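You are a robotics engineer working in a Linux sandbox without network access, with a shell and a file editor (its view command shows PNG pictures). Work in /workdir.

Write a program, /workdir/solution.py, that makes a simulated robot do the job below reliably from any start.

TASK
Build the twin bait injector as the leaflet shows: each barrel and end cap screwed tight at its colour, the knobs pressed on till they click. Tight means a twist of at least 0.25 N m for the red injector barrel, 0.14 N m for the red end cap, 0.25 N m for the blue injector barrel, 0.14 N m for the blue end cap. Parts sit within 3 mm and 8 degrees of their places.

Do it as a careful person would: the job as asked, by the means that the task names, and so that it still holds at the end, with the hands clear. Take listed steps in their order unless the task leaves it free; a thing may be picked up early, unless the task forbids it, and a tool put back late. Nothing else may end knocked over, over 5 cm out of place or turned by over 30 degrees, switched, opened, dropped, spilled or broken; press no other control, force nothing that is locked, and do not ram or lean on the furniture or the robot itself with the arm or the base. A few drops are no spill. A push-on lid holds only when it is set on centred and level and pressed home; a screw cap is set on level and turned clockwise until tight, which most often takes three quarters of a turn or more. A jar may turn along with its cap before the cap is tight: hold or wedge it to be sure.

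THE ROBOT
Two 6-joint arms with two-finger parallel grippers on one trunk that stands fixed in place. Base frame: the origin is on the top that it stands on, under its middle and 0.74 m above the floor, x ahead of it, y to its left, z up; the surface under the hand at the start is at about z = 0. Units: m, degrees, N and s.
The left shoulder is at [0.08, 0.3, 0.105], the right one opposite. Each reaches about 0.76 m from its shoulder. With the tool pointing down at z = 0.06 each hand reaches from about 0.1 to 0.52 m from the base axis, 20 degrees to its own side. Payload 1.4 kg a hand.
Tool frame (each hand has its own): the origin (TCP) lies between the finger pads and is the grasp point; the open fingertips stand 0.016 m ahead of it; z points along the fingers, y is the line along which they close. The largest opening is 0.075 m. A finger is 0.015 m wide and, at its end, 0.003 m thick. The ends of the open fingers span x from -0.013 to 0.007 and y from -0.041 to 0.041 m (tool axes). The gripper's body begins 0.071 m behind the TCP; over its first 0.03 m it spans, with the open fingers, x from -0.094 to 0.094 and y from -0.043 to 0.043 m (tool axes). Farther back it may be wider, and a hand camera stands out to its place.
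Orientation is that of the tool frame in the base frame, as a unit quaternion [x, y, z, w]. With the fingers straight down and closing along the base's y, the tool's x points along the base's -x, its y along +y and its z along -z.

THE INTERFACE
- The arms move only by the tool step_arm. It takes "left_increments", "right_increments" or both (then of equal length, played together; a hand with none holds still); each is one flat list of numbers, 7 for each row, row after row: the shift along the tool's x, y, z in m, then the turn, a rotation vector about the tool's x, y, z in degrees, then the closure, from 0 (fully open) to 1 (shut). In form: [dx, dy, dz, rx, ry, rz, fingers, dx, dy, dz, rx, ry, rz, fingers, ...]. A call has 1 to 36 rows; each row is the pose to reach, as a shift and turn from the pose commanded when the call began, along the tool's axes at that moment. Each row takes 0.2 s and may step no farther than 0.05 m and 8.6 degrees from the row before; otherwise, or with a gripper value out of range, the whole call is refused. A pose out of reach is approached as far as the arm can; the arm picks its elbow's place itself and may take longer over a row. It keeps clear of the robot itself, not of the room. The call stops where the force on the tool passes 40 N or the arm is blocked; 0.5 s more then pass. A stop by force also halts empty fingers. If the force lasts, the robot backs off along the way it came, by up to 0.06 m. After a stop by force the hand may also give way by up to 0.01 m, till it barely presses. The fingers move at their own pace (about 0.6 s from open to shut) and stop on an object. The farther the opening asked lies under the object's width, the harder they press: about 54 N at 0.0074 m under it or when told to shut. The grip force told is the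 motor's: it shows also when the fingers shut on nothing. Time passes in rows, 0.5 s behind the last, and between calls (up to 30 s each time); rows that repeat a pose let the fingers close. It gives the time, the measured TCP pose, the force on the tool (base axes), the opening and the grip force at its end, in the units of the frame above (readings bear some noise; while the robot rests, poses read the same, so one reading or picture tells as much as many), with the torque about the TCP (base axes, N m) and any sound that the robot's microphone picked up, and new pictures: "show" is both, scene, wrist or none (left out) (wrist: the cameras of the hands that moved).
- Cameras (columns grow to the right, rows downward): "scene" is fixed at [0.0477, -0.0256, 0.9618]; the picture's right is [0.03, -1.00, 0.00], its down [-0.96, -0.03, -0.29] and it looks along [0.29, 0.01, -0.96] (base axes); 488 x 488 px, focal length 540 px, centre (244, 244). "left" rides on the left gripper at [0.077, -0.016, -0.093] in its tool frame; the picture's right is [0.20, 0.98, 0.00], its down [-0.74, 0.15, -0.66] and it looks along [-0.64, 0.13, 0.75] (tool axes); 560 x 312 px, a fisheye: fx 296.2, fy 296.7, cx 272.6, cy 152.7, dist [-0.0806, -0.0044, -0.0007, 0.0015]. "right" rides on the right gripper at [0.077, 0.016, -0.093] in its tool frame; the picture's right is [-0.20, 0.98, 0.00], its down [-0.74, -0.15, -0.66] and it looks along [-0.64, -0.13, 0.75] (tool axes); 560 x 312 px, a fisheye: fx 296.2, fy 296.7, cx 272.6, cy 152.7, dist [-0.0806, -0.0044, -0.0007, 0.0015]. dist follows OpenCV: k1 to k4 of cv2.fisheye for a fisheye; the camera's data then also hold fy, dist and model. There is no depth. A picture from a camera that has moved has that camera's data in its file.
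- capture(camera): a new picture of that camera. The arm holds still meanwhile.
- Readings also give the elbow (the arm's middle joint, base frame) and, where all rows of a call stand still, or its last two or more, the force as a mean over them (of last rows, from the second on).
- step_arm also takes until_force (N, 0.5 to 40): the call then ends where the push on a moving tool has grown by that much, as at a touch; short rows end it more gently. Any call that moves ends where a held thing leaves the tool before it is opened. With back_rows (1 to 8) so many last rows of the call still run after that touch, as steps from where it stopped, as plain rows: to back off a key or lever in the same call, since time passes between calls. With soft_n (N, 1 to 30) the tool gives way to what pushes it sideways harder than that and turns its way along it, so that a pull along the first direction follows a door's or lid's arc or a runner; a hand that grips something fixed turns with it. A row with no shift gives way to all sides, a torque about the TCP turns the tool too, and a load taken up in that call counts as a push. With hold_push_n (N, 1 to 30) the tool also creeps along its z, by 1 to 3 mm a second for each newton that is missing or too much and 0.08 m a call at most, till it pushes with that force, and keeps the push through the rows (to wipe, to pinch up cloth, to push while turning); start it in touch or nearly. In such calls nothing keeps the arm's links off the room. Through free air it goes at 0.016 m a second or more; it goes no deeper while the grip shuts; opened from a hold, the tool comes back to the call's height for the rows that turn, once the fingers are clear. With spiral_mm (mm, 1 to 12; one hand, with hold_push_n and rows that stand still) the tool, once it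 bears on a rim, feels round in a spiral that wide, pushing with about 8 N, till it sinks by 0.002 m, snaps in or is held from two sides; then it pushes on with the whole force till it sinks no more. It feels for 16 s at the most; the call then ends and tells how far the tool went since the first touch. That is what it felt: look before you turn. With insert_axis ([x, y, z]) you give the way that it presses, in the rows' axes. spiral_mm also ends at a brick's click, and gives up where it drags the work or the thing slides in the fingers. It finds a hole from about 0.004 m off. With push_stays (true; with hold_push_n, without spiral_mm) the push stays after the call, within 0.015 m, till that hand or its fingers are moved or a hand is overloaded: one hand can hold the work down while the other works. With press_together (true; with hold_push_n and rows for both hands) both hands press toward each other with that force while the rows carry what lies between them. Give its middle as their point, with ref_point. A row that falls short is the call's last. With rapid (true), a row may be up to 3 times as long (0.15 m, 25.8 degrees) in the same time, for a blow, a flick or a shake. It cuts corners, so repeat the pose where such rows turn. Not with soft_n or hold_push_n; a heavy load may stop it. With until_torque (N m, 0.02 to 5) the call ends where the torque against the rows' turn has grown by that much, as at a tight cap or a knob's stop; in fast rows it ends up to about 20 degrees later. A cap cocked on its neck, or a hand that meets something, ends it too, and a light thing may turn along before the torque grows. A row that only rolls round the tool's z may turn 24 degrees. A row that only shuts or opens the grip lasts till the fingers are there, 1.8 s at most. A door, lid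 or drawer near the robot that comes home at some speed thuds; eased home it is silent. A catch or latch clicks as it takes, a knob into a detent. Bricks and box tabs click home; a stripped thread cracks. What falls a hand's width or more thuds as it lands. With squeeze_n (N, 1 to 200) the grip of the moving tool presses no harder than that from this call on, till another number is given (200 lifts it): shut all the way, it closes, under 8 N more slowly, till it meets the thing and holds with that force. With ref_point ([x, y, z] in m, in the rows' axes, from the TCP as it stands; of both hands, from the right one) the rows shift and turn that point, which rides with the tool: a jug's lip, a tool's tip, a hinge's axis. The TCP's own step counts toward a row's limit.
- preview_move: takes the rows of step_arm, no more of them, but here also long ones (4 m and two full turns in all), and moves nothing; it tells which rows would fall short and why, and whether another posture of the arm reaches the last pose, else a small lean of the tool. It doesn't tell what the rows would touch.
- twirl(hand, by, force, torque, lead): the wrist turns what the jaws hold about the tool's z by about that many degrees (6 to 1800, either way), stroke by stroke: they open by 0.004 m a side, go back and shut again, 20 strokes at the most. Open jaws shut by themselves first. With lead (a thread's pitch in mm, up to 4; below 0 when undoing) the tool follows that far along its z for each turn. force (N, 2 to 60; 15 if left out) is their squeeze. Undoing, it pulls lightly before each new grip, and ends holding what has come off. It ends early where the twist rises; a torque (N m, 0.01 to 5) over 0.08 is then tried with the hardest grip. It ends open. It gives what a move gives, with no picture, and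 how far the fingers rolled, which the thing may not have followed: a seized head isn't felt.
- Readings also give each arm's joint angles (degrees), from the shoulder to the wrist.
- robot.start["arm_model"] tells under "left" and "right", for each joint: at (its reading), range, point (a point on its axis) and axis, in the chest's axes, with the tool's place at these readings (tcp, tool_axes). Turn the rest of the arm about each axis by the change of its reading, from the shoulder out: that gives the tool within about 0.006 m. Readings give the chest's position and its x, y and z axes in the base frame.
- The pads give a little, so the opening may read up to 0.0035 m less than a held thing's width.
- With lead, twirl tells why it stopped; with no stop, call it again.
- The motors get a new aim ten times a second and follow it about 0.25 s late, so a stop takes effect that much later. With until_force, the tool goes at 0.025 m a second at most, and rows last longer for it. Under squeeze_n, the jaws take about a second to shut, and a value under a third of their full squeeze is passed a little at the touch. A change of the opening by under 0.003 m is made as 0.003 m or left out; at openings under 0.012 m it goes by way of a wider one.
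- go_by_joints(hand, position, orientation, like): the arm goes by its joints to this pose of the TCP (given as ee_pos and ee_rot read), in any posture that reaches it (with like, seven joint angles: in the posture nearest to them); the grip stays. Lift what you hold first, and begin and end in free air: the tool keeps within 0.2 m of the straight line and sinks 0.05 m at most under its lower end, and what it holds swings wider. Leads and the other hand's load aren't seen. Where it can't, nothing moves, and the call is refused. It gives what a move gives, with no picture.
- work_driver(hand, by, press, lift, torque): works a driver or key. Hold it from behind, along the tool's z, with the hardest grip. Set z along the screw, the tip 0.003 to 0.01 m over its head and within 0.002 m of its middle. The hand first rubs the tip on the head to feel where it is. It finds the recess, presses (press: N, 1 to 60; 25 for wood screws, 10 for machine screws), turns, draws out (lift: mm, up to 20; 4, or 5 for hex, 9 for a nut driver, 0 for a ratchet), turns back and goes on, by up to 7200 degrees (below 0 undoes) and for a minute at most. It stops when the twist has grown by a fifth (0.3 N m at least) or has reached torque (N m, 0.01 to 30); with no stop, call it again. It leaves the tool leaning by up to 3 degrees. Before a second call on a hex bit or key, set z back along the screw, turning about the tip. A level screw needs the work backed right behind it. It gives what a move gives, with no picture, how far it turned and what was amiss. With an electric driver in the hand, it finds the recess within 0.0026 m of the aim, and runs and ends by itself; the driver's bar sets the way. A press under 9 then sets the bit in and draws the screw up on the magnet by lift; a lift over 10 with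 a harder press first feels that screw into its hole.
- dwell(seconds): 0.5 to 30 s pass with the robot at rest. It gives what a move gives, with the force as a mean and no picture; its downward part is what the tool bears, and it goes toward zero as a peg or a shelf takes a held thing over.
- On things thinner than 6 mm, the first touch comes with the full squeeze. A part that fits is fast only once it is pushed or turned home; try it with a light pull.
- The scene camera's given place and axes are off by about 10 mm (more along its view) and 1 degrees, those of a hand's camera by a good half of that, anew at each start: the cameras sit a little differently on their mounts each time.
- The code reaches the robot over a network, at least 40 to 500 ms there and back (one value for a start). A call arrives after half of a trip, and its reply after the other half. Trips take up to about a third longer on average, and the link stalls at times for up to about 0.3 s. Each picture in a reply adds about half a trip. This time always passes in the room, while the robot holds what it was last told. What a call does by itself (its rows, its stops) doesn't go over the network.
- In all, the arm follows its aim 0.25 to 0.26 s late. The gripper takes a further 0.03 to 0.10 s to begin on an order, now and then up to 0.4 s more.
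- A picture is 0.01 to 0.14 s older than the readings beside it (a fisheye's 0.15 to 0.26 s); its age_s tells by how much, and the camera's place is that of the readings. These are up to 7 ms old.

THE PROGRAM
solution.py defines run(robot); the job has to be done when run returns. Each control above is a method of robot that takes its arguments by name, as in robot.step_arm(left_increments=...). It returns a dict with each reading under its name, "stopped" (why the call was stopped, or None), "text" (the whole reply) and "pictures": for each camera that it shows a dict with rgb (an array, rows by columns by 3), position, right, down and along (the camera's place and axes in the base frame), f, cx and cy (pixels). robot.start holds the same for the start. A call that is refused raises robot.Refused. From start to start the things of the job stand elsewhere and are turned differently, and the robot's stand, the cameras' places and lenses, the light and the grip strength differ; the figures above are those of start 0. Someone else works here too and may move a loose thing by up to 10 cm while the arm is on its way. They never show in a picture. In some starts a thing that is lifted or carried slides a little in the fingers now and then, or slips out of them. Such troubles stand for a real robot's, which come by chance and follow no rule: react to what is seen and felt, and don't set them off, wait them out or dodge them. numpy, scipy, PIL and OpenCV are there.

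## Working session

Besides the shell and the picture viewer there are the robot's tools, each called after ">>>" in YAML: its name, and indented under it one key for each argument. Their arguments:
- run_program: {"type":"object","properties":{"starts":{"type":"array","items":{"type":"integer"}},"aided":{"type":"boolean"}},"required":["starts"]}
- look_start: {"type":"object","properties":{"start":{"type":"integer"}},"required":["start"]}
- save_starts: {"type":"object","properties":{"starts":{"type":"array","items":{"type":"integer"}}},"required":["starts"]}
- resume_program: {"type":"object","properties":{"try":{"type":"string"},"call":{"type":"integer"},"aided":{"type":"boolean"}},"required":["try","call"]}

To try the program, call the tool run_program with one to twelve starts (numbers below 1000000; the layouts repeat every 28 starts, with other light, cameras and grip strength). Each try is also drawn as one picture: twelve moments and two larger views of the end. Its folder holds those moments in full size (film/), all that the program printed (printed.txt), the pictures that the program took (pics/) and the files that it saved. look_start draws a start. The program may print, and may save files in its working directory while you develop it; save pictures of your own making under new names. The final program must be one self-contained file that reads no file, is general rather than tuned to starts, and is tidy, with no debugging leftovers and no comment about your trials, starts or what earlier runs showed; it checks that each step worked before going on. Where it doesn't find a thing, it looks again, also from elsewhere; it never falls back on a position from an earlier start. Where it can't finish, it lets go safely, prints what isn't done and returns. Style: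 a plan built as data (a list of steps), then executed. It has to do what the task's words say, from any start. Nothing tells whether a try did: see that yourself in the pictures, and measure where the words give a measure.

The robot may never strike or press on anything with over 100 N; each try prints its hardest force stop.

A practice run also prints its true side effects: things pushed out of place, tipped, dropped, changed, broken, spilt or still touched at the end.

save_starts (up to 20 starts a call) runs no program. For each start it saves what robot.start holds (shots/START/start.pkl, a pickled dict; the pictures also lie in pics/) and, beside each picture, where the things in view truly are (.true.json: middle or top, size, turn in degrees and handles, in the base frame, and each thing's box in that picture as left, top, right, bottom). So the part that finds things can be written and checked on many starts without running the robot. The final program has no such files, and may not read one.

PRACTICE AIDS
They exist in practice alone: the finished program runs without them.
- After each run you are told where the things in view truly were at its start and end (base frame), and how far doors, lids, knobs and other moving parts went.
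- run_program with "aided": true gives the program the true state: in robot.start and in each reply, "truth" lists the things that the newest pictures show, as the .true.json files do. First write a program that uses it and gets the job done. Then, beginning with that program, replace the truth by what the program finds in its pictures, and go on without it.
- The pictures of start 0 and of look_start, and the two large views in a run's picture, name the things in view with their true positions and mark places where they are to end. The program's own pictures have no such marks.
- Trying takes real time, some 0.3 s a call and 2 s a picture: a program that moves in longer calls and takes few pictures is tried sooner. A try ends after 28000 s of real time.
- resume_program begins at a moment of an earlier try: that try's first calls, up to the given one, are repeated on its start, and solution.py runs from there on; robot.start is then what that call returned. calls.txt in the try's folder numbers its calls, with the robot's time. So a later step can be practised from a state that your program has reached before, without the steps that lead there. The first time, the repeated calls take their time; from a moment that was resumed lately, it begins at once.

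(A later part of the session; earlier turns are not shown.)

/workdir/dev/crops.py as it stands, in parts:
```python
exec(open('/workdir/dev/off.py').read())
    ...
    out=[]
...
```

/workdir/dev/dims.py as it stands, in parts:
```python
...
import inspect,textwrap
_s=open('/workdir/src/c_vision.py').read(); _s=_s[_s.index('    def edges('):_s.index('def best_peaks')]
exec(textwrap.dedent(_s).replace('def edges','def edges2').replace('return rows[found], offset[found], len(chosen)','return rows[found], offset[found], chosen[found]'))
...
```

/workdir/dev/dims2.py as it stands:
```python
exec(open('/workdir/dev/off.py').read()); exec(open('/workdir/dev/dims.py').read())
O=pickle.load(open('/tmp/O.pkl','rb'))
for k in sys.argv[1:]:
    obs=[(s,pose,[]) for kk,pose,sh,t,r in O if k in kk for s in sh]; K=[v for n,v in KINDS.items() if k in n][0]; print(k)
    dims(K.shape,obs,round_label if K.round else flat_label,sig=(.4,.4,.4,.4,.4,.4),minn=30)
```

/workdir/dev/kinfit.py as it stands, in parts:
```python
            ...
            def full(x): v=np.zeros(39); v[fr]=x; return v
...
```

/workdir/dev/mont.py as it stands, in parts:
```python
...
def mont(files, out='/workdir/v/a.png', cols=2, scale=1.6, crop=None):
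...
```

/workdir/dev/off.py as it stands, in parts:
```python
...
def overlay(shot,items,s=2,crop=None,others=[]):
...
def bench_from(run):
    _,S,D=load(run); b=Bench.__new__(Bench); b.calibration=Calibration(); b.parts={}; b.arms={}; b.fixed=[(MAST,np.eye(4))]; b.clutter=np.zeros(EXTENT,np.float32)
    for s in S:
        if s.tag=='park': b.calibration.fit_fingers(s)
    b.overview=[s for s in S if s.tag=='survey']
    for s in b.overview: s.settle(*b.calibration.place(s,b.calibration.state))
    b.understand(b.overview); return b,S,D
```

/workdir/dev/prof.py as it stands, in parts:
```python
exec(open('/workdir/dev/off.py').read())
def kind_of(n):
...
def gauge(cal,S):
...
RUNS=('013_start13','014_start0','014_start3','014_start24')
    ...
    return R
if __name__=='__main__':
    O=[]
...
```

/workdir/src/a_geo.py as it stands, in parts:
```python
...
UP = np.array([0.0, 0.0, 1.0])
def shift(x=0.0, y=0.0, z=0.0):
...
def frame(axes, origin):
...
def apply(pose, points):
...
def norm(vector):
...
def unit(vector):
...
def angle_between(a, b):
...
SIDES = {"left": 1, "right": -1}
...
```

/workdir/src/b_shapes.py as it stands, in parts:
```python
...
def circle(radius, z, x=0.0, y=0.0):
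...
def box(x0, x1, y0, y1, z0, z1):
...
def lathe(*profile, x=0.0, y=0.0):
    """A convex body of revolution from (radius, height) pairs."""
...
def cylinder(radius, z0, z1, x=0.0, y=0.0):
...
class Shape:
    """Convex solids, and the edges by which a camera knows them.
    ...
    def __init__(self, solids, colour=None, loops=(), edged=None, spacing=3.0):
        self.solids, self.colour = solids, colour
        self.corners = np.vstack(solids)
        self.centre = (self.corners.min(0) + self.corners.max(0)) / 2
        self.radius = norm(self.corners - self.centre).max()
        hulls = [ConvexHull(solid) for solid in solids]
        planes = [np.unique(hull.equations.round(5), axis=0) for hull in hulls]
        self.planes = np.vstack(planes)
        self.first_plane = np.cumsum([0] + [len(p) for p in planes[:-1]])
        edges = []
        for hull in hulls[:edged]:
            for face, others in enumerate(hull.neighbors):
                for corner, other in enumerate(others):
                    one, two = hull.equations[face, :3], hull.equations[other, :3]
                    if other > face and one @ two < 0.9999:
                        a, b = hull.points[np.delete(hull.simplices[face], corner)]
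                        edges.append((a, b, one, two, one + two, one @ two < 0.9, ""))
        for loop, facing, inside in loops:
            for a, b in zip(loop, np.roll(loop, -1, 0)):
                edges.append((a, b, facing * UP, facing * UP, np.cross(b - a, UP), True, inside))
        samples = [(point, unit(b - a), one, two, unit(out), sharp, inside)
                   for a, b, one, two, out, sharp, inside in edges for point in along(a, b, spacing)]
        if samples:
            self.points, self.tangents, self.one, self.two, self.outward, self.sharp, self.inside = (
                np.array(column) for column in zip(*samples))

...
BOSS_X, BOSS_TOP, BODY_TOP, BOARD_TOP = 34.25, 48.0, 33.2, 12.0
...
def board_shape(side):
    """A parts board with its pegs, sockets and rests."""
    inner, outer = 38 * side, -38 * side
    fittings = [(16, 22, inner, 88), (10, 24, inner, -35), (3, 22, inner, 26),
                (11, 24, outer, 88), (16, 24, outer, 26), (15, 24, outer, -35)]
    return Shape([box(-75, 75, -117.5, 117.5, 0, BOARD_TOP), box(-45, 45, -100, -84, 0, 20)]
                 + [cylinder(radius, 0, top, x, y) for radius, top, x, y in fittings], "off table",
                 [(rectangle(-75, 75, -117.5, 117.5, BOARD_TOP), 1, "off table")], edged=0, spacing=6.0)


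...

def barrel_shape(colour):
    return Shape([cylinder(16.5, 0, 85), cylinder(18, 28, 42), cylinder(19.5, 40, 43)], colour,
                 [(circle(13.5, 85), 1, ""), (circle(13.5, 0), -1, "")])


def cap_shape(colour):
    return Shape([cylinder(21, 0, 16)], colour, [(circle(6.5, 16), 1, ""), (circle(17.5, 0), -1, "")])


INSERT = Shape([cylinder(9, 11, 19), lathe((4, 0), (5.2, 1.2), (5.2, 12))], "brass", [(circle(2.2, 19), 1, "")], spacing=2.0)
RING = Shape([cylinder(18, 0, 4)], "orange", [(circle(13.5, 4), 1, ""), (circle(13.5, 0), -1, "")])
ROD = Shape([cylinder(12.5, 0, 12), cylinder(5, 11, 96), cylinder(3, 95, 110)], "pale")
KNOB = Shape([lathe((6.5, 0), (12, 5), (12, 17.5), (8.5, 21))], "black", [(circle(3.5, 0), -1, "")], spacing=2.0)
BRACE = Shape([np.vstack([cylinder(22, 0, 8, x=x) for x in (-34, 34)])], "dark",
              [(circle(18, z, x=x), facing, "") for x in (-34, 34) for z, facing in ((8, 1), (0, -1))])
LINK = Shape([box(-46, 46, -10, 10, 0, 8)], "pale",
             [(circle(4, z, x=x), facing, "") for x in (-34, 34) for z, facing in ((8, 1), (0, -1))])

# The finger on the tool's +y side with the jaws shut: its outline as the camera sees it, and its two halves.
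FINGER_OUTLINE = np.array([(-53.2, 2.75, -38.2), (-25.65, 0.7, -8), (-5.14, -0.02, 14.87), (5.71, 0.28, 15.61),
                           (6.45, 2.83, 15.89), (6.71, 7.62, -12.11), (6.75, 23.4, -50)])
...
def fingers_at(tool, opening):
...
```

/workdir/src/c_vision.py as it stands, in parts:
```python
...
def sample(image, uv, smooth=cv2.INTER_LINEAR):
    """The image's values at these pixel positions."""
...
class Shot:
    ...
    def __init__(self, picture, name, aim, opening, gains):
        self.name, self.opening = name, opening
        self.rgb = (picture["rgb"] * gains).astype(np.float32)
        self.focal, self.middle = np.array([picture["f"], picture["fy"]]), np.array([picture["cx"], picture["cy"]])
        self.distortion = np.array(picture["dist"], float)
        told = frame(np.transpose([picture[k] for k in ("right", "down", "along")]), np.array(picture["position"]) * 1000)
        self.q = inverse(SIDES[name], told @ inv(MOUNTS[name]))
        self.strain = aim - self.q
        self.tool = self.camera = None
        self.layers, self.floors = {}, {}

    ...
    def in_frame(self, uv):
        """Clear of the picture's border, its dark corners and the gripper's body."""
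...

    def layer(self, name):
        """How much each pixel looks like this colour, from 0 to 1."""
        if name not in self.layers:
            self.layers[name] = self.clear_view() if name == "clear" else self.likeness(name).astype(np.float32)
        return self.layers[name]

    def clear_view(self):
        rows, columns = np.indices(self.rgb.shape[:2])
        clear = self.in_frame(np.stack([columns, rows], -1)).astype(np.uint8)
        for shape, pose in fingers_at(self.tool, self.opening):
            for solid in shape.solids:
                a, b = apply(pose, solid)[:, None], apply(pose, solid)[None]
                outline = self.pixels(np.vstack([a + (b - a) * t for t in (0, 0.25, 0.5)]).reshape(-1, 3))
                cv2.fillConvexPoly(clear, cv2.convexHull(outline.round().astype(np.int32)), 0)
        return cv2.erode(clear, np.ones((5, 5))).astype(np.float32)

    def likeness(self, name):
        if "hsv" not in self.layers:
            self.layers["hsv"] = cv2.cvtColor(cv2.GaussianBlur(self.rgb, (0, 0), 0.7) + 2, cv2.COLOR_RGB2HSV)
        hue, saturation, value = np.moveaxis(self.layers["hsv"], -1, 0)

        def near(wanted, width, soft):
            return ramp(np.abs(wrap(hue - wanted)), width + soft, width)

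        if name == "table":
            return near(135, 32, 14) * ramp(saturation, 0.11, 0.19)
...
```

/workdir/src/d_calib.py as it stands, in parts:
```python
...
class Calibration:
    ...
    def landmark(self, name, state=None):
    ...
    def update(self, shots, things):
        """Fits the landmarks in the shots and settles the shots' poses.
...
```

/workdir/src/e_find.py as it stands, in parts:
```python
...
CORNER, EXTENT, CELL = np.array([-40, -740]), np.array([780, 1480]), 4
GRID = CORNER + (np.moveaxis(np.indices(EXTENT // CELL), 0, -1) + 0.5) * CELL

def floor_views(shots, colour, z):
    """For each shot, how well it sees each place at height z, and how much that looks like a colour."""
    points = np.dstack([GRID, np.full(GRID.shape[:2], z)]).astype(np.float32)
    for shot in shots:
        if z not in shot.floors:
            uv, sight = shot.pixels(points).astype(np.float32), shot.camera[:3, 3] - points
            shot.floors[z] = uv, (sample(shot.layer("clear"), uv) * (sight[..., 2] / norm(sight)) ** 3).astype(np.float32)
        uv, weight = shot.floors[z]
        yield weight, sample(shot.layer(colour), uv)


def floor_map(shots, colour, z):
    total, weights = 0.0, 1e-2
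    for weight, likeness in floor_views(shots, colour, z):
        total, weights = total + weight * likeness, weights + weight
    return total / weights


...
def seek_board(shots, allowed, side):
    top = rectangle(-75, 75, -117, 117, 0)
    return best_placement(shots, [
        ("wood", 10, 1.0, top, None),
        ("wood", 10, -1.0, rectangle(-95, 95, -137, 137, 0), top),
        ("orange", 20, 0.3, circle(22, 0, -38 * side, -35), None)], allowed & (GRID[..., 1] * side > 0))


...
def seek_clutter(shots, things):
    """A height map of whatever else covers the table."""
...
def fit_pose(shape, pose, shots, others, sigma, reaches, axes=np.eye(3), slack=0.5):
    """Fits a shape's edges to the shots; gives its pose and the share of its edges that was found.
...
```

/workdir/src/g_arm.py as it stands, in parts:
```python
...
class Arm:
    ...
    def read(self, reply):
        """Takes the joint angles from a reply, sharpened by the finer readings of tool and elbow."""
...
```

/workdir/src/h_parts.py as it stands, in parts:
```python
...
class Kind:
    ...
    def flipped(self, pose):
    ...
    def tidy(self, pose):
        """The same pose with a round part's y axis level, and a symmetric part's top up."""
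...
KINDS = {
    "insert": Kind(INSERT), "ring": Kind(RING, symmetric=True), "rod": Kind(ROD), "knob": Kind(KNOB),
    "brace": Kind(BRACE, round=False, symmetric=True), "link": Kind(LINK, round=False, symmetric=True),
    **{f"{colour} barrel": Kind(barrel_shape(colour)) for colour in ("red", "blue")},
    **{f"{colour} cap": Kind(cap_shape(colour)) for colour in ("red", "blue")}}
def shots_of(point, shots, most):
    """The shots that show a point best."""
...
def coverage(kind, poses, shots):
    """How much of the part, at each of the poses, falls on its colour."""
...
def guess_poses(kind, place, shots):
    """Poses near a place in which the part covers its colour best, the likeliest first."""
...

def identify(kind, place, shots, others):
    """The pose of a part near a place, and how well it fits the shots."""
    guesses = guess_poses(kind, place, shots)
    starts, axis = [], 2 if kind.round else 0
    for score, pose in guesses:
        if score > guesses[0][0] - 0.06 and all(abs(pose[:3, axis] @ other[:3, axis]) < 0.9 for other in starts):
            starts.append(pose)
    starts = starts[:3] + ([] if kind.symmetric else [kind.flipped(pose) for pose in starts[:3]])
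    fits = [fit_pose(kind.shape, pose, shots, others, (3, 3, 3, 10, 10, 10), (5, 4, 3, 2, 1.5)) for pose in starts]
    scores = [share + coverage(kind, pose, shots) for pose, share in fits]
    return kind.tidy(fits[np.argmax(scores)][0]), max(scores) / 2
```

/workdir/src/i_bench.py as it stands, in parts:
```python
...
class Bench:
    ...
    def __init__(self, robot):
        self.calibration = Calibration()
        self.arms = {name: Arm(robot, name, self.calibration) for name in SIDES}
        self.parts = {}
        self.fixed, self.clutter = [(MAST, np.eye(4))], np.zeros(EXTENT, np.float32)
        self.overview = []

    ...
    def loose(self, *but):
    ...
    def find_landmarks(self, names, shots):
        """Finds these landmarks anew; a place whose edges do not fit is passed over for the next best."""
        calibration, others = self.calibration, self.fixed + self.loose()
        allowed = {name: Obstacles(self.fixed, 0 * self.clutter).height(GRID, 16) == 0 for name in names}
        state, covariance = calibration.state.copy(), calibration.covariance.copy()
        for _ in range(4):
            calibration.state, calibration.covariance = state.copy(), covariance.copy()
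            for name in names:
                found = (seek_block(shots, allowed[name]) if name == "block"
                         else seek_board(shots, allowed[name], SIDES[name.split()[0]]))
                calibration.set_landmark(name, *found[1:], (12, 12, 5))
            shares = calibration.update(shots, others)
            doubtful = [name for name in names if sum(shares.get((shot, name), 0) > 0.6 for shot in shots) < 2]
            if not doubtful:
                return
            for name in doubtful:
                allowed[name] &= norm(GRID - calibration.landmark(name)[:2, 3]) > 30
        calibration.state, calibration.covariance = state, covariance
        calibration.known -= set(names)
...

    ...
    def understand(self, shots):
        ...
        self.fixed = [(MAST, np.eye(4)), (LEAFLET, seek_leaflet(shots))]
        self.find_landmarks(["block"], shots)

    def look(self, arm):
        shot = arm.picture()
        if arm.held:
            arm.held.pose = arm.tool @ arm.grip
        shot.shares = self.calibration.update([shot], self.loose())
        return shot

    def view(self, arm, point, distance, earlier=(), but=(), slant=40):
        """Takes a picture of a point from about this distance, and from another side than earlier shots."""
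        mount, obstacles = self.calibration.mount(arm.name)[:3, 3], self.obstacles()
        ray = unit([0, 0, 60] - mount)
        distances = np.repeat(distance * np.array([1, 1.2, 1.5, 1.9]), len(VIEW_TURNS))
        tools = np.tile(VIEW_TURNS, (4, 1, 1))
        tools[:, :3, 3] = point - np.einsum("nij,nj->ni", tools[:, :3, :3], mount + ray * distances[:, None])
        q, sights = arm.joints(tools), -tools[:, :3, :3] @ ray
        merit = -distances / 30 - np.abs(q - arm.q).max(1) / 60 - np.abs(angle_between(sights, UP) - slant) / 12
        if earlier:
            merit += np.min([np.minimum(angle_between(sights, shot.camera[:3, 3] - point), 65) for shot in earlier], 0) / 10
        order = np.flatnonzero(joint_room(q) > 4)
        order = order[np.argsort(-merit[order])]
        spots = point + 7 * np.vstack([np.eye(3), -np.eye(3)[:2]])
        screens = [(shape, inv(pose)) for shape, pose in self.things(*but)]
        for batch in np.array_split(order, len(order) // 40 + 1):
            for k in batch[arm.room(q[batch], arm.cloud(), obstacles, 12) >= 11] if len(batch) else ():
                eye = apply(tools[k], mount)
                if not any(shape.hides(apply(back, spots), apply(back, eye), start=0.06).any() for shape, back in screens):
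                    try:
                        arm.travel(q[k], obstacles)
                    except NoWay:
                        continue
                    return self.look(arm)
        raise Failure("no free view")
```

View /workdir/v/a.png

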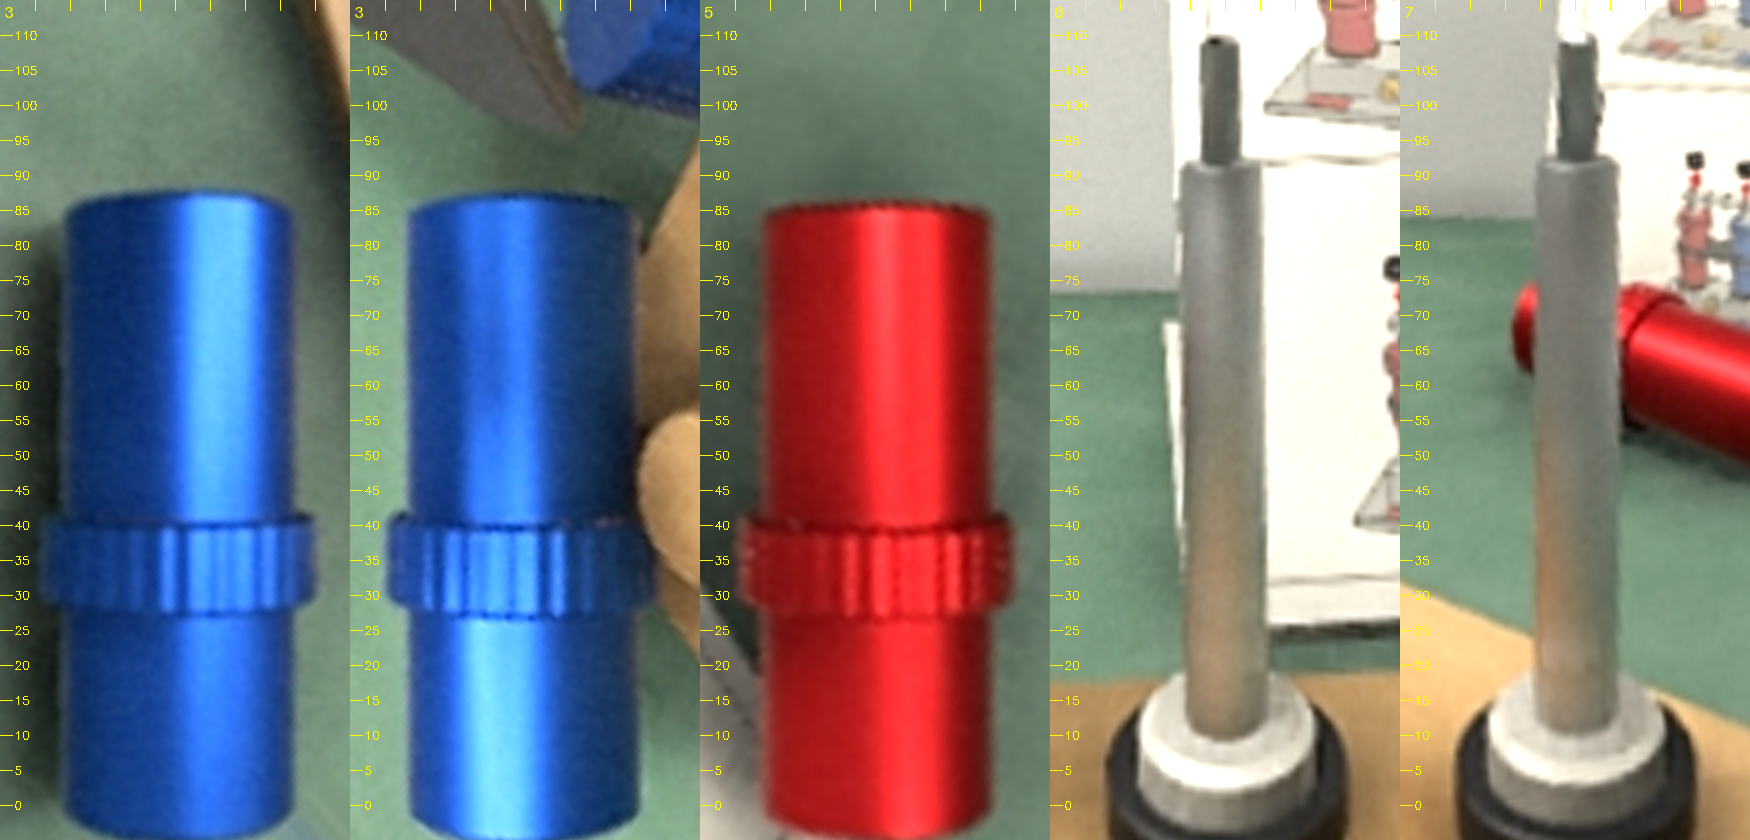

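```bash
cd /workdir; python3 - <<'E'
p='/workdir/src/b_shapes.py'; s=open(p).read()
a=s.index('def barrel_shape'); b=s.index('# The finger on')
s=s[:a]+'''def barrel_shape(colour):
    return Shape([cylinder(16.35, 0, 85), cylinder(19.2, 29, 41.7)], colour,
                 [(circle(13, 85), 1, ""), (circle(14, 0), -1, "")])


def cap_shape(colour):
    return Shape([cylinder(20.8, 0.4, 16)], colour, [(circle(6.5, 16), 1, ""), (circle(17.5, 0.4), -1, "")])


INSERT = Shape([cylinder(8.9, 11, 18.9), lathe((3.9, 0), (4.9, 1.1), (4.9, 12))], "brass",
               [(circle(2.25, 19), 1, "")], spacing=2.0)
RING = Shape([cylinder(18, 0.4, 4)], "orange", [(circle(12.9, 4), 1, ""), (circle(12.9, 0.4), -1, "")])
ROD = Shape([cylinder(12.5, 0, 12), cylinder(5.9, 11, 92), cylinder(2.95, 91, 109.7)], "pale")
KNOB = Shape([lathe((7, 0), (12, 5), (12, 17), (8, 21))], "black", [(circle(4, 0), -1, "")], spacing=2.0)
BRACE = Shape([np.vstack([cylinder(22, 0, 8, x=x) for x in (-34, 34)])], "dark",
              [(circle(17.15, z, x=x), facing, "") for x in (-34, 34) for z, facing in ((8, 1), (0, -1))])
LINK = Shape([box(-46, 46, -9.9, 9.9, 0, 8)], "pale",
             [(circle(3.8, z, x=x), facing, "") for x in (-34, 34) for z, facing in ((8, 1), (0, -1))])

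'''+s[b:]
s=s.replace('''[(16, 22, inner, 88), (10, 24, inner, -35), (3, 22, inner, 26),
                (11, 24, outer, 88), (16, 24, outer, 26), (15, 24, outer, -35)]''','''[(17, 19, inner, 88), (9, 24, inner, -35), (3, 18, inner, 26),
                (12, 20, outer, 88), (16, 18, outer, 26), (15, 21, outer, -35), (11, 24, outer, -35)]''')
open(p,'w').write(s)
E
python3 dev/prof.py >/dev/null; python3 dev/dims2.py barrel rod
cat > /tmp/a.py <<'E'
exec(open('/workdir/dev/crops.py').read().split('if __name')[0])
b,S,D=bench_from('014_start24'); out=[]
B=board_shape(-1); E=Shape(B.solids,'x',spacing=2)
for s in S:
    if isinstance(s.tag,int) and s.name=='right' and any(w in D['extra'][s.tag]['name'] for w in('ring','link')):
        b.calibration.update([s],[]); out.append((s.n,overlay(s,[(E,b.calibration.landmark('right board'))],2)[:430,200:1000]))
mont(out[:4],cols=2,scale=1)
E
python3 /tmp/a.py
```

```text
barrel
  rim r13.0 z85.0        n= 659 out -0.06(0.04) up -0.23(0.12) mad 0.40 in 0.78
  rim r14.0 z0.0         n= 191 out  0.78(0.13) up -0.23(0.15) mad 0.40 in 0.79
  rim r16.5 z0.0         n= 610 out -0.29(0.07) up  0.29(0.13) mad 0.41 in 0.82
  rim r16.5 z85.0        n= 889 out  0.06(0.04) up -0.12(0.11) mad 0.44 in 0.77
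  rim r19.0 z29.0        n= 421 out -0.32(0.07) up  1.05(0.13) mad 0.60 in 0.70
  rim r19.0 z41.7        n= 656 out  0.10(0.05) up -0.06(0.12) mad 0.56 in 0.70
  side r16.5             n= 976 out -0.04(0.03) up  0.00(2.00) mad 0.45 in 0.79
  side r19.0             n= 192 out  0.09(0.06) up  0.00(2.00) mad 0.30 in 0.88
rod
  rim r12.5 z0.0         n= 362 out -0.88(0.12) up -1.53(0.36) mad 1.22 in 0.47
  rim r12.5 z12.0        n= 928 out  0.07(0.03) up  0.35(0.15) mad 0.18 in 0.95
  rim r3.0 z109.7        n= 373 out -0.01(0.05) up -0.31(0.13) mad 0.87 in 0.55
  rim r6.0 z92.0         n= 601 out -0.44(0.03) up  0.46(0.14) mad 0.41 in 0.76
  side r12.5             n= 187 out -0.07(0.06) up  0.00(2.00) mad 0.41 in 0.81
  side r3.0              n= 284 out -0.03(0.03) up  0.00(2.00) mad 0.43 in 0.79
  side r6.0              n=1236 out  0.08(0.02) up  0.00(2.00) mad 0.32 in 0.87
```

View /workdir/v/a.png

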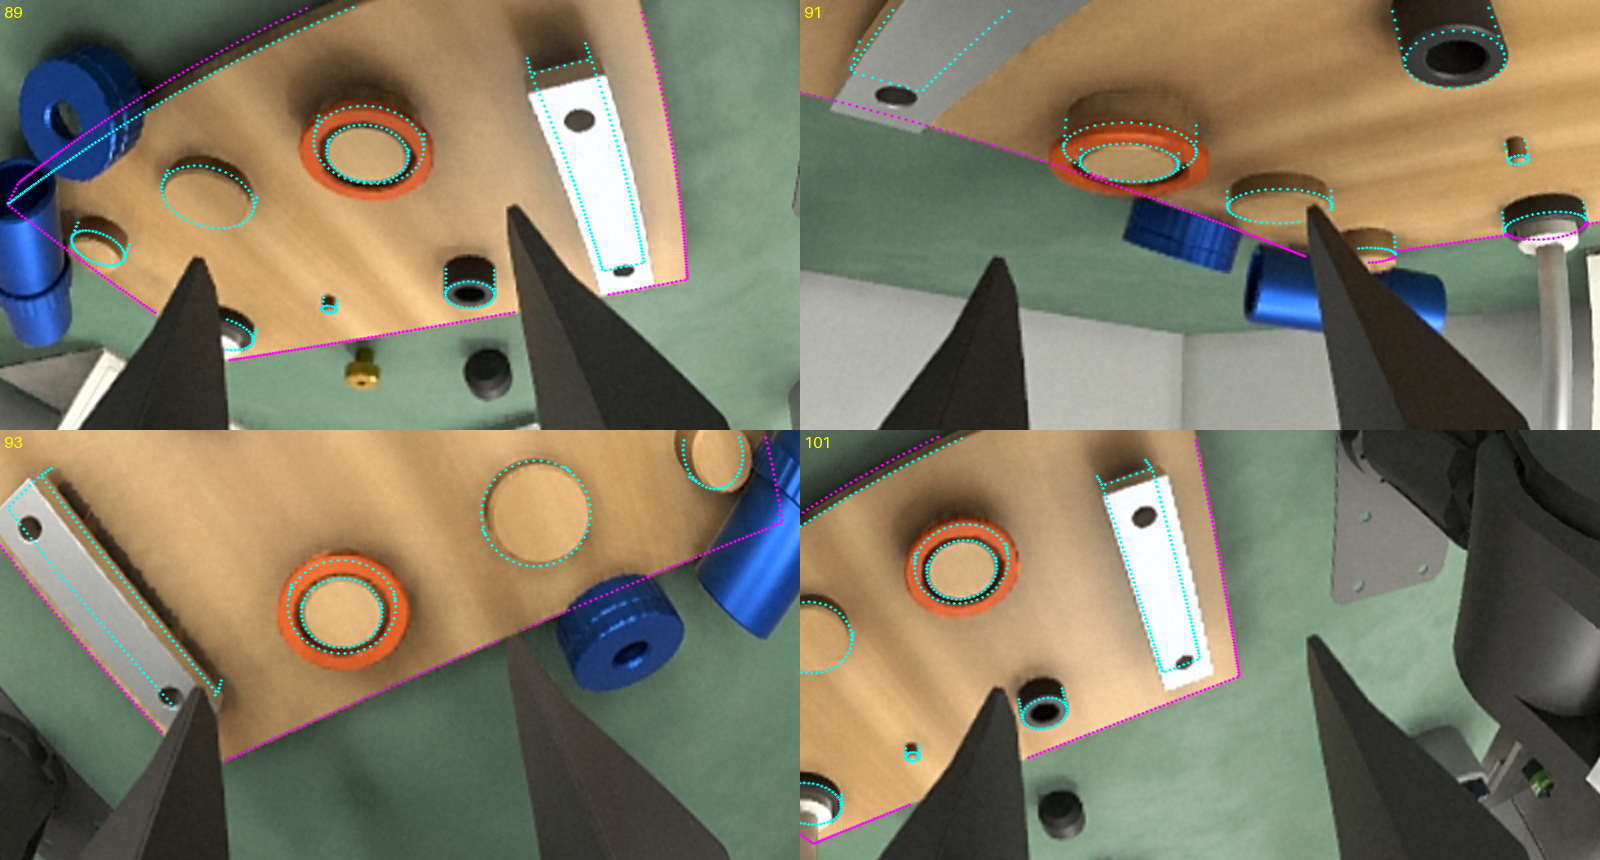

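```bash
cd /workdir; python3 - <<'E'
p='/workdir/src/b_shapes.py'; s=open(p).read()
s=s.replace('(12, 20, outer, 88)','(11.5, 24, outer, 88)').replace('(11, 24, outer, -35)','(11, 25, outer, -35)')
s=s.replace('cylinder(19.2, 29, 41.7)','cylinder(19.2, 29.6, 41.7)').replace('circle(14, 0), -1','circle(14.6, 0), -1')
s=s.replace('cylinder(5.9, 11, 92), cylinder(2.95, 91, 109.7)','cylinder(5.9, 11, 91.8), cylinder(2.95, 91, 109.5)')
s=s.replace('''        self.planes = np.vstack(planes)
''','''        self.planes = np.vstack(planes)
        self.triangles = np.vstack([hull.points[hull.simplices] for hull in hulls])
''')
s=s.replace('''CARD = ''','''def sockets_shape(side):
    return Shape([cylinder(17, 12, 19, 38 * side, 88), cylinder(9, 12, 24, 38 * side, -35)], "black", edged=0)


BLOCK_MARKS = [Shape([box(-6, 6, -44, -24, 14, 27)], "brass", edged=0),
               Shape([box(-58, -28, -46, -30, 9, 11)], "red", edged=0), Shape([box(28, 58, -46, -30, 9, 11)], "blue", edged=0)]
SOCKETS = {name: sockets_shape(side) for name, side in SIDES.items()}
CARD = ''')
open(p,'w').write(s)

p='/workdir/src/c_vision.py'; s=open(p).read()
a=s.index('    def layer(self'); b=s.index('    def likeness')
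s=s[:a]+'''    def layer(self, name):
        """How much each pixel looks like this colour, from 0 to 1."""
        if name not in self.layers:
            self.layers[name] = self.likeness(name).astype(np.float32)
        return self.layers[name]

    def without(self, mask, things):
        """The mask with the things blanked out."""
        mask = mask.astype(np.uint8)
        for shape, pose in things:
            corners = apply(pose, shape.triangles.reshape(-1, 3)).reshape(-1, 3, 1, 3)
            shares = np.arange(0, 1, 0.125 if shape.radius > 45 else 1)[:, None]
            outlines = self.pixels((corners + (np.roll(corners, -1, 1) - corners) * shares).reshape(len(corners), -1, 3))
            for outline in outlines[self.in_frame(outlines).any(1)].round().astype(np.int32):
                cv2.fillPoly(mask, [outline], 0)
        return cv2.erode(mask, np.ones((5, 5))).astype(np.float32)

    def ignore(self, things=()):
        """Leaves the fingers and these things out of the search for colours."""
        if "clear" not in self.layers:
            pixels = np.moveaxis(np.indices(self.rgb.shape[:2])[::-1], 0, -1)
            self.layers["clear"] = self.without(self.in_frame(pixels), fingers_at(self.tool, self.opening))
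        self.mask = self.without(self.layers["clear"], things) if things else self.layers["clear"]

'''+s[b:]
s=s.replace("self.tool = self.camera = None","self.tool = self.camera = self.mask = None")
open(p,'w').write(s)

p='/workdir/src/e_find.py'; s=open(p).read()
a=s.index('def floor_views'); b=s.index('def floor_map')
s=s[:a]+'''def floor_views(shots, colour, z):
    """For each shot, how well it sees each place at height z, and how much that looks like a colour."""
    points = np.dstack([GRID, np.full(GRID.shape[:2], z)])
    for shot in shots:
        if z not in shot.floors:
            sight = unit(shot.camera[:3, 3] - points)
            shot.floors[z] = shot.pixels(points).astype(np.float32), np.maximum(sight[..., 2], 0).astype(np.float32) ** 3
        uv, steepness = shot.floors[z]
        yield steepness * sample(shot.mask, uv), sample(shot.layer(colour), uv)


'''+s[b:]
s=s.replace('("orange", 20,','("orange", 22,')
open(p,'w').write(s)

p='/workdir/src/h_parts.py'; s=open(p).read()
s=s.replace('shot.layer("clear")','shot.mask')
a=s.index('def identify')
s=s[:a]+'''def identify(kind, place, shots, others):
    """The pose of a part near a place, and how well it fits the shots."""
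    guesses = guess_poses(kind, place, shots)
    starts, axis = [], 2 if kind.round else 0
    for score, pose in guesses:
        if score > guesses[0][0] - 0.08 and all(abs(pose[:3, axis] @ other[:3, axis]) < 0.88 for other in starts):
            starts.append(pose)
    if not kind.symmetric:
        starts += [kind.flipped(pose) for pose in starts]
    fits = [fit_pose(kind.shape, pose, shots, others, (3, 3, 3, 12, 12, 12), (3, 3, 2)) for pose in starts]
    fits = sorted(fits, key=lambda fit: -fit[1])[:3]
    fits = [fit_pose(kind.shape, pose, shots, others, (3, 3, 3, 12, 12, 12), (3, 2, 1.5)) for pose, _ in fits]
    scores = [(2 * share + coverage(kind, pose, shots)) / 3 for pose, share in fits]
    return kind.tidy(fits[np.argmax(scores)][0]), max(scores)


def seek_part(kind, shots, others, allowed):
    """The best fit of a part at the places that have most of its colour."""
    blur = kind.shape.radius / 2.5 / CELL
    tint = allowed * np.max([cv2.GaussianBlur(floor_map(shots, kind.shape.colour, z), (0, 0), blur) for z in (10, 22, 33)], 0)
    best, least = (None, 0.0), max(0.5 * tint.max(), 0.08)
    for _ in range(3):
        if tint.max() < least or best[1] > 0.62:
            break
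        place = np.append(GRID[np.unravel_index(tint.argmax(), tint.shape)], 18)
        tint[norm(GRID - place[:2]) < kind.shape.radius + 8] = 0
        showing = shots_of(place, shots, 5)
        if len(showing) > 1:
            best = max(best, identify(kind, place, showing, others), key=lambda fit: fit[1])
    return best


class Part:
    """One part of the injector: where it lies, and its seat in the block's frame."""

    def __init__(self, name, kind, side, seat, home=None):
        self.name, self.kind, self.side, self.seat, self.home = name, KINDS[kind], side, seat, home
        self.pose, self.fitted = None, False


def parts_list():
    parts = []
    for colour, side in (("red", "left"), ("blue", "right")):
        x, inner = -BOSS_X * SIDES[side], 38 * SIDES[side]
        parts += [Part(f"{colour} barrel", f"{colour} barrel", side, shift(x, 0, 37)),
                  Part(f"{colour} cap", f"{colour} cap", side, shift(x, 0, 111)),
                  Part(f"ring at {colour}", "ring", side, shift(x, 0, BODY_TOP), shift(-inner, -35, 21)),
                  Part(f"rod at {colour}", "rod", side, shift(x, 0, 56), shift(inner, 88, BOARD_TOP))]
    parts += [Part("brace", "brace", "left", shift(z=79), shift(0, -92, 20)),
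              Part("link", "link", "right", shift(z=148), shift(0, -92, 20))]
    for colour, side in (("red", "left"), ("blue", "right")):
        x = -BOSS_X * SIDES[side]
        parts += [Part(f"insert at {colour}", "insert", side, shift(x, 0, BOSS_TOP - 11)),
                  Part(f"knob at {colour}", "knob", side, shift(x, 0, 156))]
    return {part.name: part for part in parts}
'''
open(p,'w').write(s)

p='/workdir/src/i_bench.py'; s=open(p).read()
s=s.replace("self.parts = {}","self.parts = parts_list()")
s=s.replace('''        calibration, others = self.calibration, self.fixed + self.loose()
''','''        calibration, others = self.calibration, self.fixed + self.loose()
        for shot in shots:
            shot.ignore()
''')
s=s.replace('''        self.find_landmarks(["block"], shots)
''','''        self.find_landmarks(["block"], shots)
        for part in sorted(self.parts.values(), key=lambda part: part.home is None):
            if part.home is not None:
                part.pose = self.calibration.landmark(f"{part.side} board") @ part.home
            if not self.confirm(part, shots):
                self.seek(part, shots)
        for kind in ("insert", "knob"):
            left, right = (self.parts[f"{kind} at {colour}"] for colour in ("red", "blue"))
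            lefts = [0 if part.pose is None else part.pose[1, 3] for part in (left, right)]
            if lefts[0] < lefts[1]:
                left.pose, right.pose = right.pose, left.pose
        for shot in shots:
            shot.ignore()
        self.clutter = seek_clutter(shots, self.things())

    def lookalikes(self, part):
        """What else has the part's colour, and the leaflet, which has them all."""
        family = {"black": "dark", "grey": "pale"}
        things = self.things(part) + [(mark, self.block) for mark in BLOCK_MARKS]
        things += [(shape, self.calibration.landmark(f"{name} board")) for name, shape in SOCKETS.items()]
        wanted = family.get(part.kind.shape.colour, part.kind.shape.colour)
        return self.fixed + [(shape, pose) for shape, pose in things if family.get(shape.colour, shape.colour) == wanted]

    def confirm(self, part, shots, sigma=(2, 2, 1, 1, 1, 2)):
        """Whether the shots show the part about where it is thought to be; its pose is refined if so."""
        if part.pose is None:
            return False
        for shot in shots:
            shot.ignore()
        shots = shots_of(apply(part.pose, part.kind.shape.centre), shots, 5)
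        pose, share = fit_pose(part.kind.shape, part.pose, shots, self.things(part), sigma, (3, 3, 2, 1.5))
        part.score = share
        if share > 0.4:
            part.pose = part.kind.tidy(pose)
        return share > 0.4

    def seek(self, part, shots, near=None):
        """Searches the shots for a part; its pose is None if it is not found."""
        for shot in shots:
            shot.ignore(self.lookalikes(part))
        allowed = (GRID[..., 0] > 90) & (GRID[..., 0] < 660) & (np.abs(GRID[..., 1]) < 620)
        if near is not None:
            allowed &= norm(GRID - near[:2]) < 190
        pose, score = seek_part(part.kind, shots, self.things(part), allowed)
        part.score = score
        part.pose = pose if score > 0.4 else None
        return part.pose is not None
''')
open(p,'w').write(s)
E
sed -i 's/b.parts={}/b.parts=parts_list()/' dev/off.py
cat > dev/tsurvey.py <<'E'
exec(open('/workdir/dev/prof.py').read().split("if __name")[0])
def report(b,S,allp=False):
    G=gauge(b.calibration,S); T=list({(t['name'],tuple(t['centre'])):t for s in S if s.tag=='survey' for t in s.truth if 'size' in t}.values()); o=[]
    for p in b.parts.values():
        if p.pose is None: o.append('%s MISSING %.2f'%(p.name,p.score)); continue
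        c=apply(p.pose,p.kind.shape.centre); t=min([t for t in T if KINDS.get(kind_of(t['name']))is p.kind],key=lambda t:norm(apply(G,np.array(t['centre'])*1000)-c))
        e=norm(apply(G,np.array(t['centre'])*1000)-c); dt=angle_between(p.pose[:3,2],UP)-t['tilt']
        o.append('%s %.2f'%(p.name.replace(' at ','_').replace(' ','_'),p.score)+(' [e%.1f t%.0f/%d]'%(e,dt+t['tilt'],t['tilt']) if e>3 or abs(dt)>8 else ''))
    print('  '+'; '.join(o))
if __name__=='__main__':
  for run in sys.argv[1:] or RUNS:
    t=time.time(); b,S,D=bench_from(run); print(run,'%.1fs'%(time.time()-t)); report(b,S)
E
python3 dev/tsurvey.py
```

```text
013_start13 13.8s
  red_barrel 0.78; red_cap 0.87; ring_red 0.82; rod_red 0.86; blue_barrel 0.52 [e64.8 t98/0]; blue_cap 0.57 [e4.1 t18/0]; ring_blue 0.77; rod_blue 0.83; brace 0.92; link 0.86; insert_red 0.62; knob_red 0.72; insert_blue 0.76 [e6.2 t147/0]; knob_blue 0.82 [e1.2 t86/180]
014_start0 14.1s
  red_barrel 0.77; red_cap 0.82; ring_red 0.78; rod_red 0.88; blue_barrel 0.47 [e10.5 t5/0]; blue_cap 0.81; ring_blue 0.83; rod_blue 0.87; brace 0.94; link 0.87; insert_red 0.72; knob_red 0.74; insert_blue 0.77; knob_blue 0.89
014_start3 12.0s
  red_barrel 0.61 [e5.5 t95/94]; red_cap 0.84; ring_red 0.85; rod_red 0.89; blue_barrel 0.77; blue_cap 0.56 [e2.5 t46/0]; ring_blue 0.74; rod_blue 0.78; brace 0.88; link 0.83; insert_red 0.73; knob_red 0.62 [e174.3 t75/0]; insert_blue 0.60 [e3.9 t149/180]; knob_blue 0.49
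014_start24 14.5s
  red_barrel 0.77; red_cap 0.87; ring_red 0.85; rod_red 0.89; blue_barrel 0.80; blue_cap 0.87; ring_blue 0.58; rod_blue 0.88; brace 0.91; link 0.99; insert_red 0.62 [e11.2 t19/0]; knob_red 0.82 [e1.7 t86/0]; insert_blue 0.74; knob_blue 0.61
```

```bash
cd /workdir; cat > dev/vpart.py <<'E'
exec(open('/workdir/dev/tsurvey.py').read().split("if __name")[0])
out=[]
for arg in sys.argv[1:]:
    run,*names=arg.split(','); b,S,D=bench_from(run); G=gauge(b.calibration,S)
    T=list({(t['name'],tuple(t['centre'])):t for s in S if s.tag=='survey' for t in s.truth if 'size' in t}.values())
    for n in names:
        p=b.parts[n]; t=max([t for t in T if KINDS.get(kind_of(t['name'])) is p.kind],key=lambda t:t['centre'][1]*SIDES[p.side]); c=apply(G,np.array(t['centre'])*1000)
        for s in b.overview: s.ignore(b.lookalikes(p))
        sh=shots_of(c,b.overview,5); print(run,n,len(shots_of(c,b.overview,15)),[int(norm(s.camera[:3,3]-c)) for s in sh]); row=[]
        for s in sh:
            k=4 if p.kind.shape.radius<30 else 2; rgb=s.rgb; s.rgb=rgb*(.45+.55*s.mask[...,None]); im=overlay(s,[(p.kind.shape,p.pose)] if p.pose is not None else [],k); s.rgb=rgb
            u,v=(s.pixels(c)*k).astype(int); cut=lambda im:np.pad(im,((100,100),(100,100),(0,0)))[v+20:v+180,u+20:u+180]
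            lay=cv2.resize((s.layer(p.kind.shape.colour)*255).astype(np.uint8),None,fx=k,fy=k)[...,None].repeat(3,2)
            row.append((n,np.hstack([cut(im),cut(lay)])))
        out+=row+[('',np.zeros((160,320,3),np.uint8))]*(5-len(row))
mont(out,cols=5,scale=1)
E
python3 dev/vpart.py '013_start13,blue barrel,blue cap,insert at blue' '014_start3,knob at red,knob at blue,blue cap' '014_start24,insert at red'
```

```text
Traceback (most recent call last):
  File "/workdir/dev/vpart.py", line 1, in <module>
    exec(open('/workdir/dev/tsurvey.py').read().split("if __name")[0])
    ~~~~^^^^^^^^^^^^^^^^^^^^^^^^^^^^^^^^^^^^^^^^^^^^^^^^^^^^^^^^^^^^^^
  File "<string>", line 1
    exec(open('/workdir/dev/prof.py').read().split("
                                                   ^
SyntaxError: unterminated string literal (detected at line 1)
```

View /workdir/v/a.png

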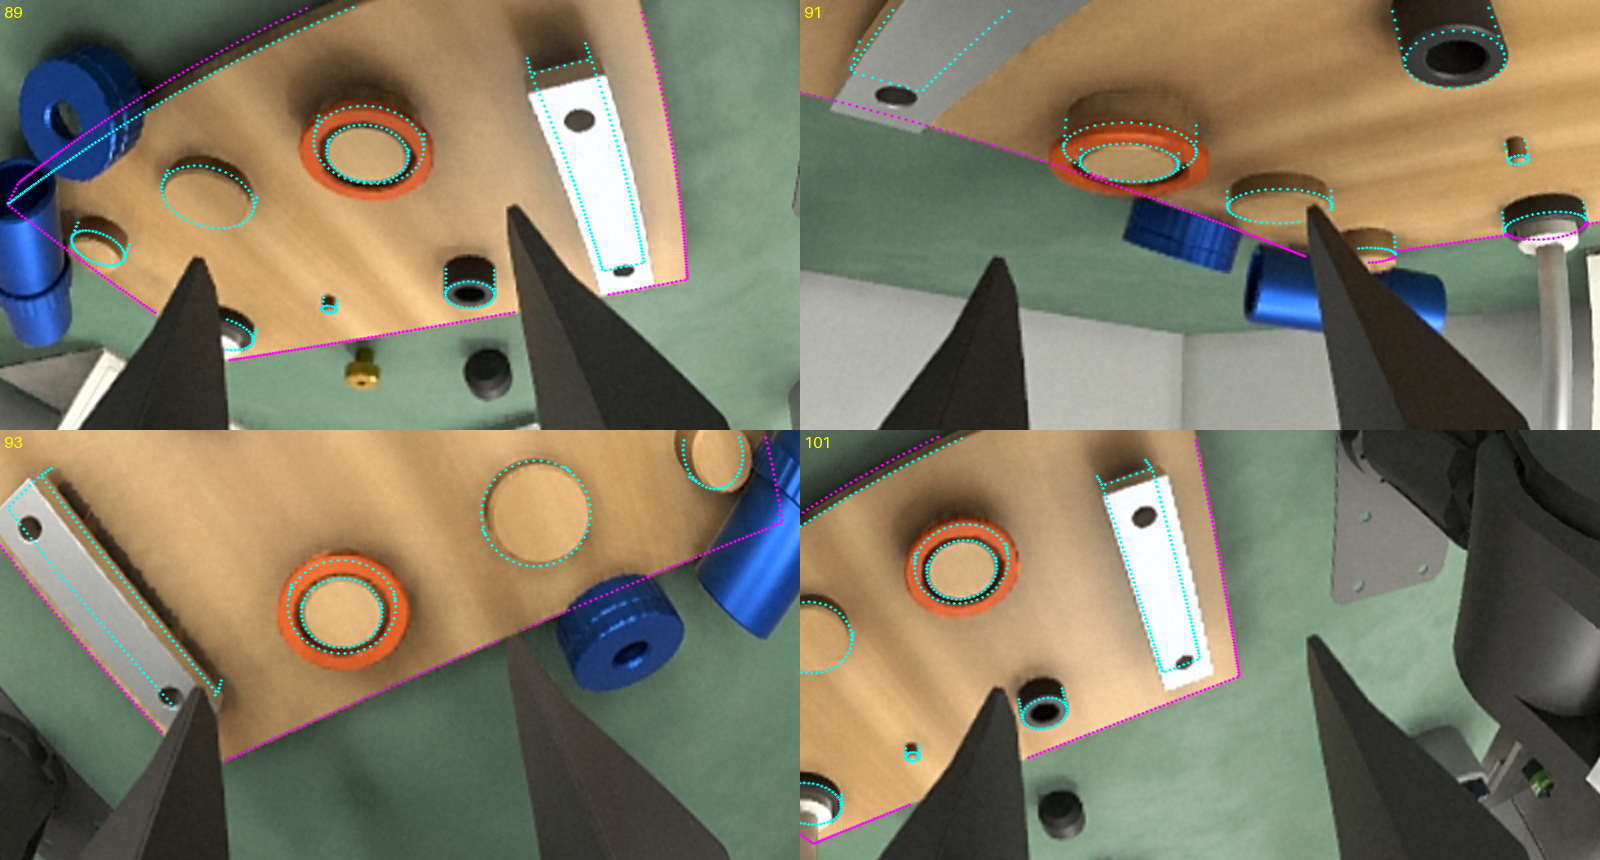

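```bash
cd /workdir; cat >> dev/off.py <<'E'
def use(n): t=open('/workdir/dev/%s.py'%n).read(); exec(t[:t.rindex('\nif __name')].replace("exec(open('/workdir/dev/off.py').read())",''),globals())
E
sed -i "1s/.*/exec(open('\/workdir\/dev\/off.py').read())\nuse('prof')/" dev/tsurvey.py; sed -i "1s/.*/exec(open('\/workdir\/dev\/off.py').read())\nuse('tsurvey')/" dev/vpart.py
python3 dev/vpart.py '013_start13,blue barrel,blue cap,insert at blue' '014_start3,knob at red,knob at blue,blue cap' '014_start24,insert at red' || rm v/a.png
```

```text
013_start13 blue barrel 3 [357, 377, 416]
013_start13 blue cap 4 [340, 346, 360, 397]
013_start13 insert at blue 2 [400, 426]
014_start3 knob at red 2 [271, 584]
014_start3 knob at blue 8 [310, 320, 331, 337, 365]
014_start3 blue cap 7 [332, 333, 336, 350, 367]
014_start24 insert at red 3 [283, 301, 656]
```

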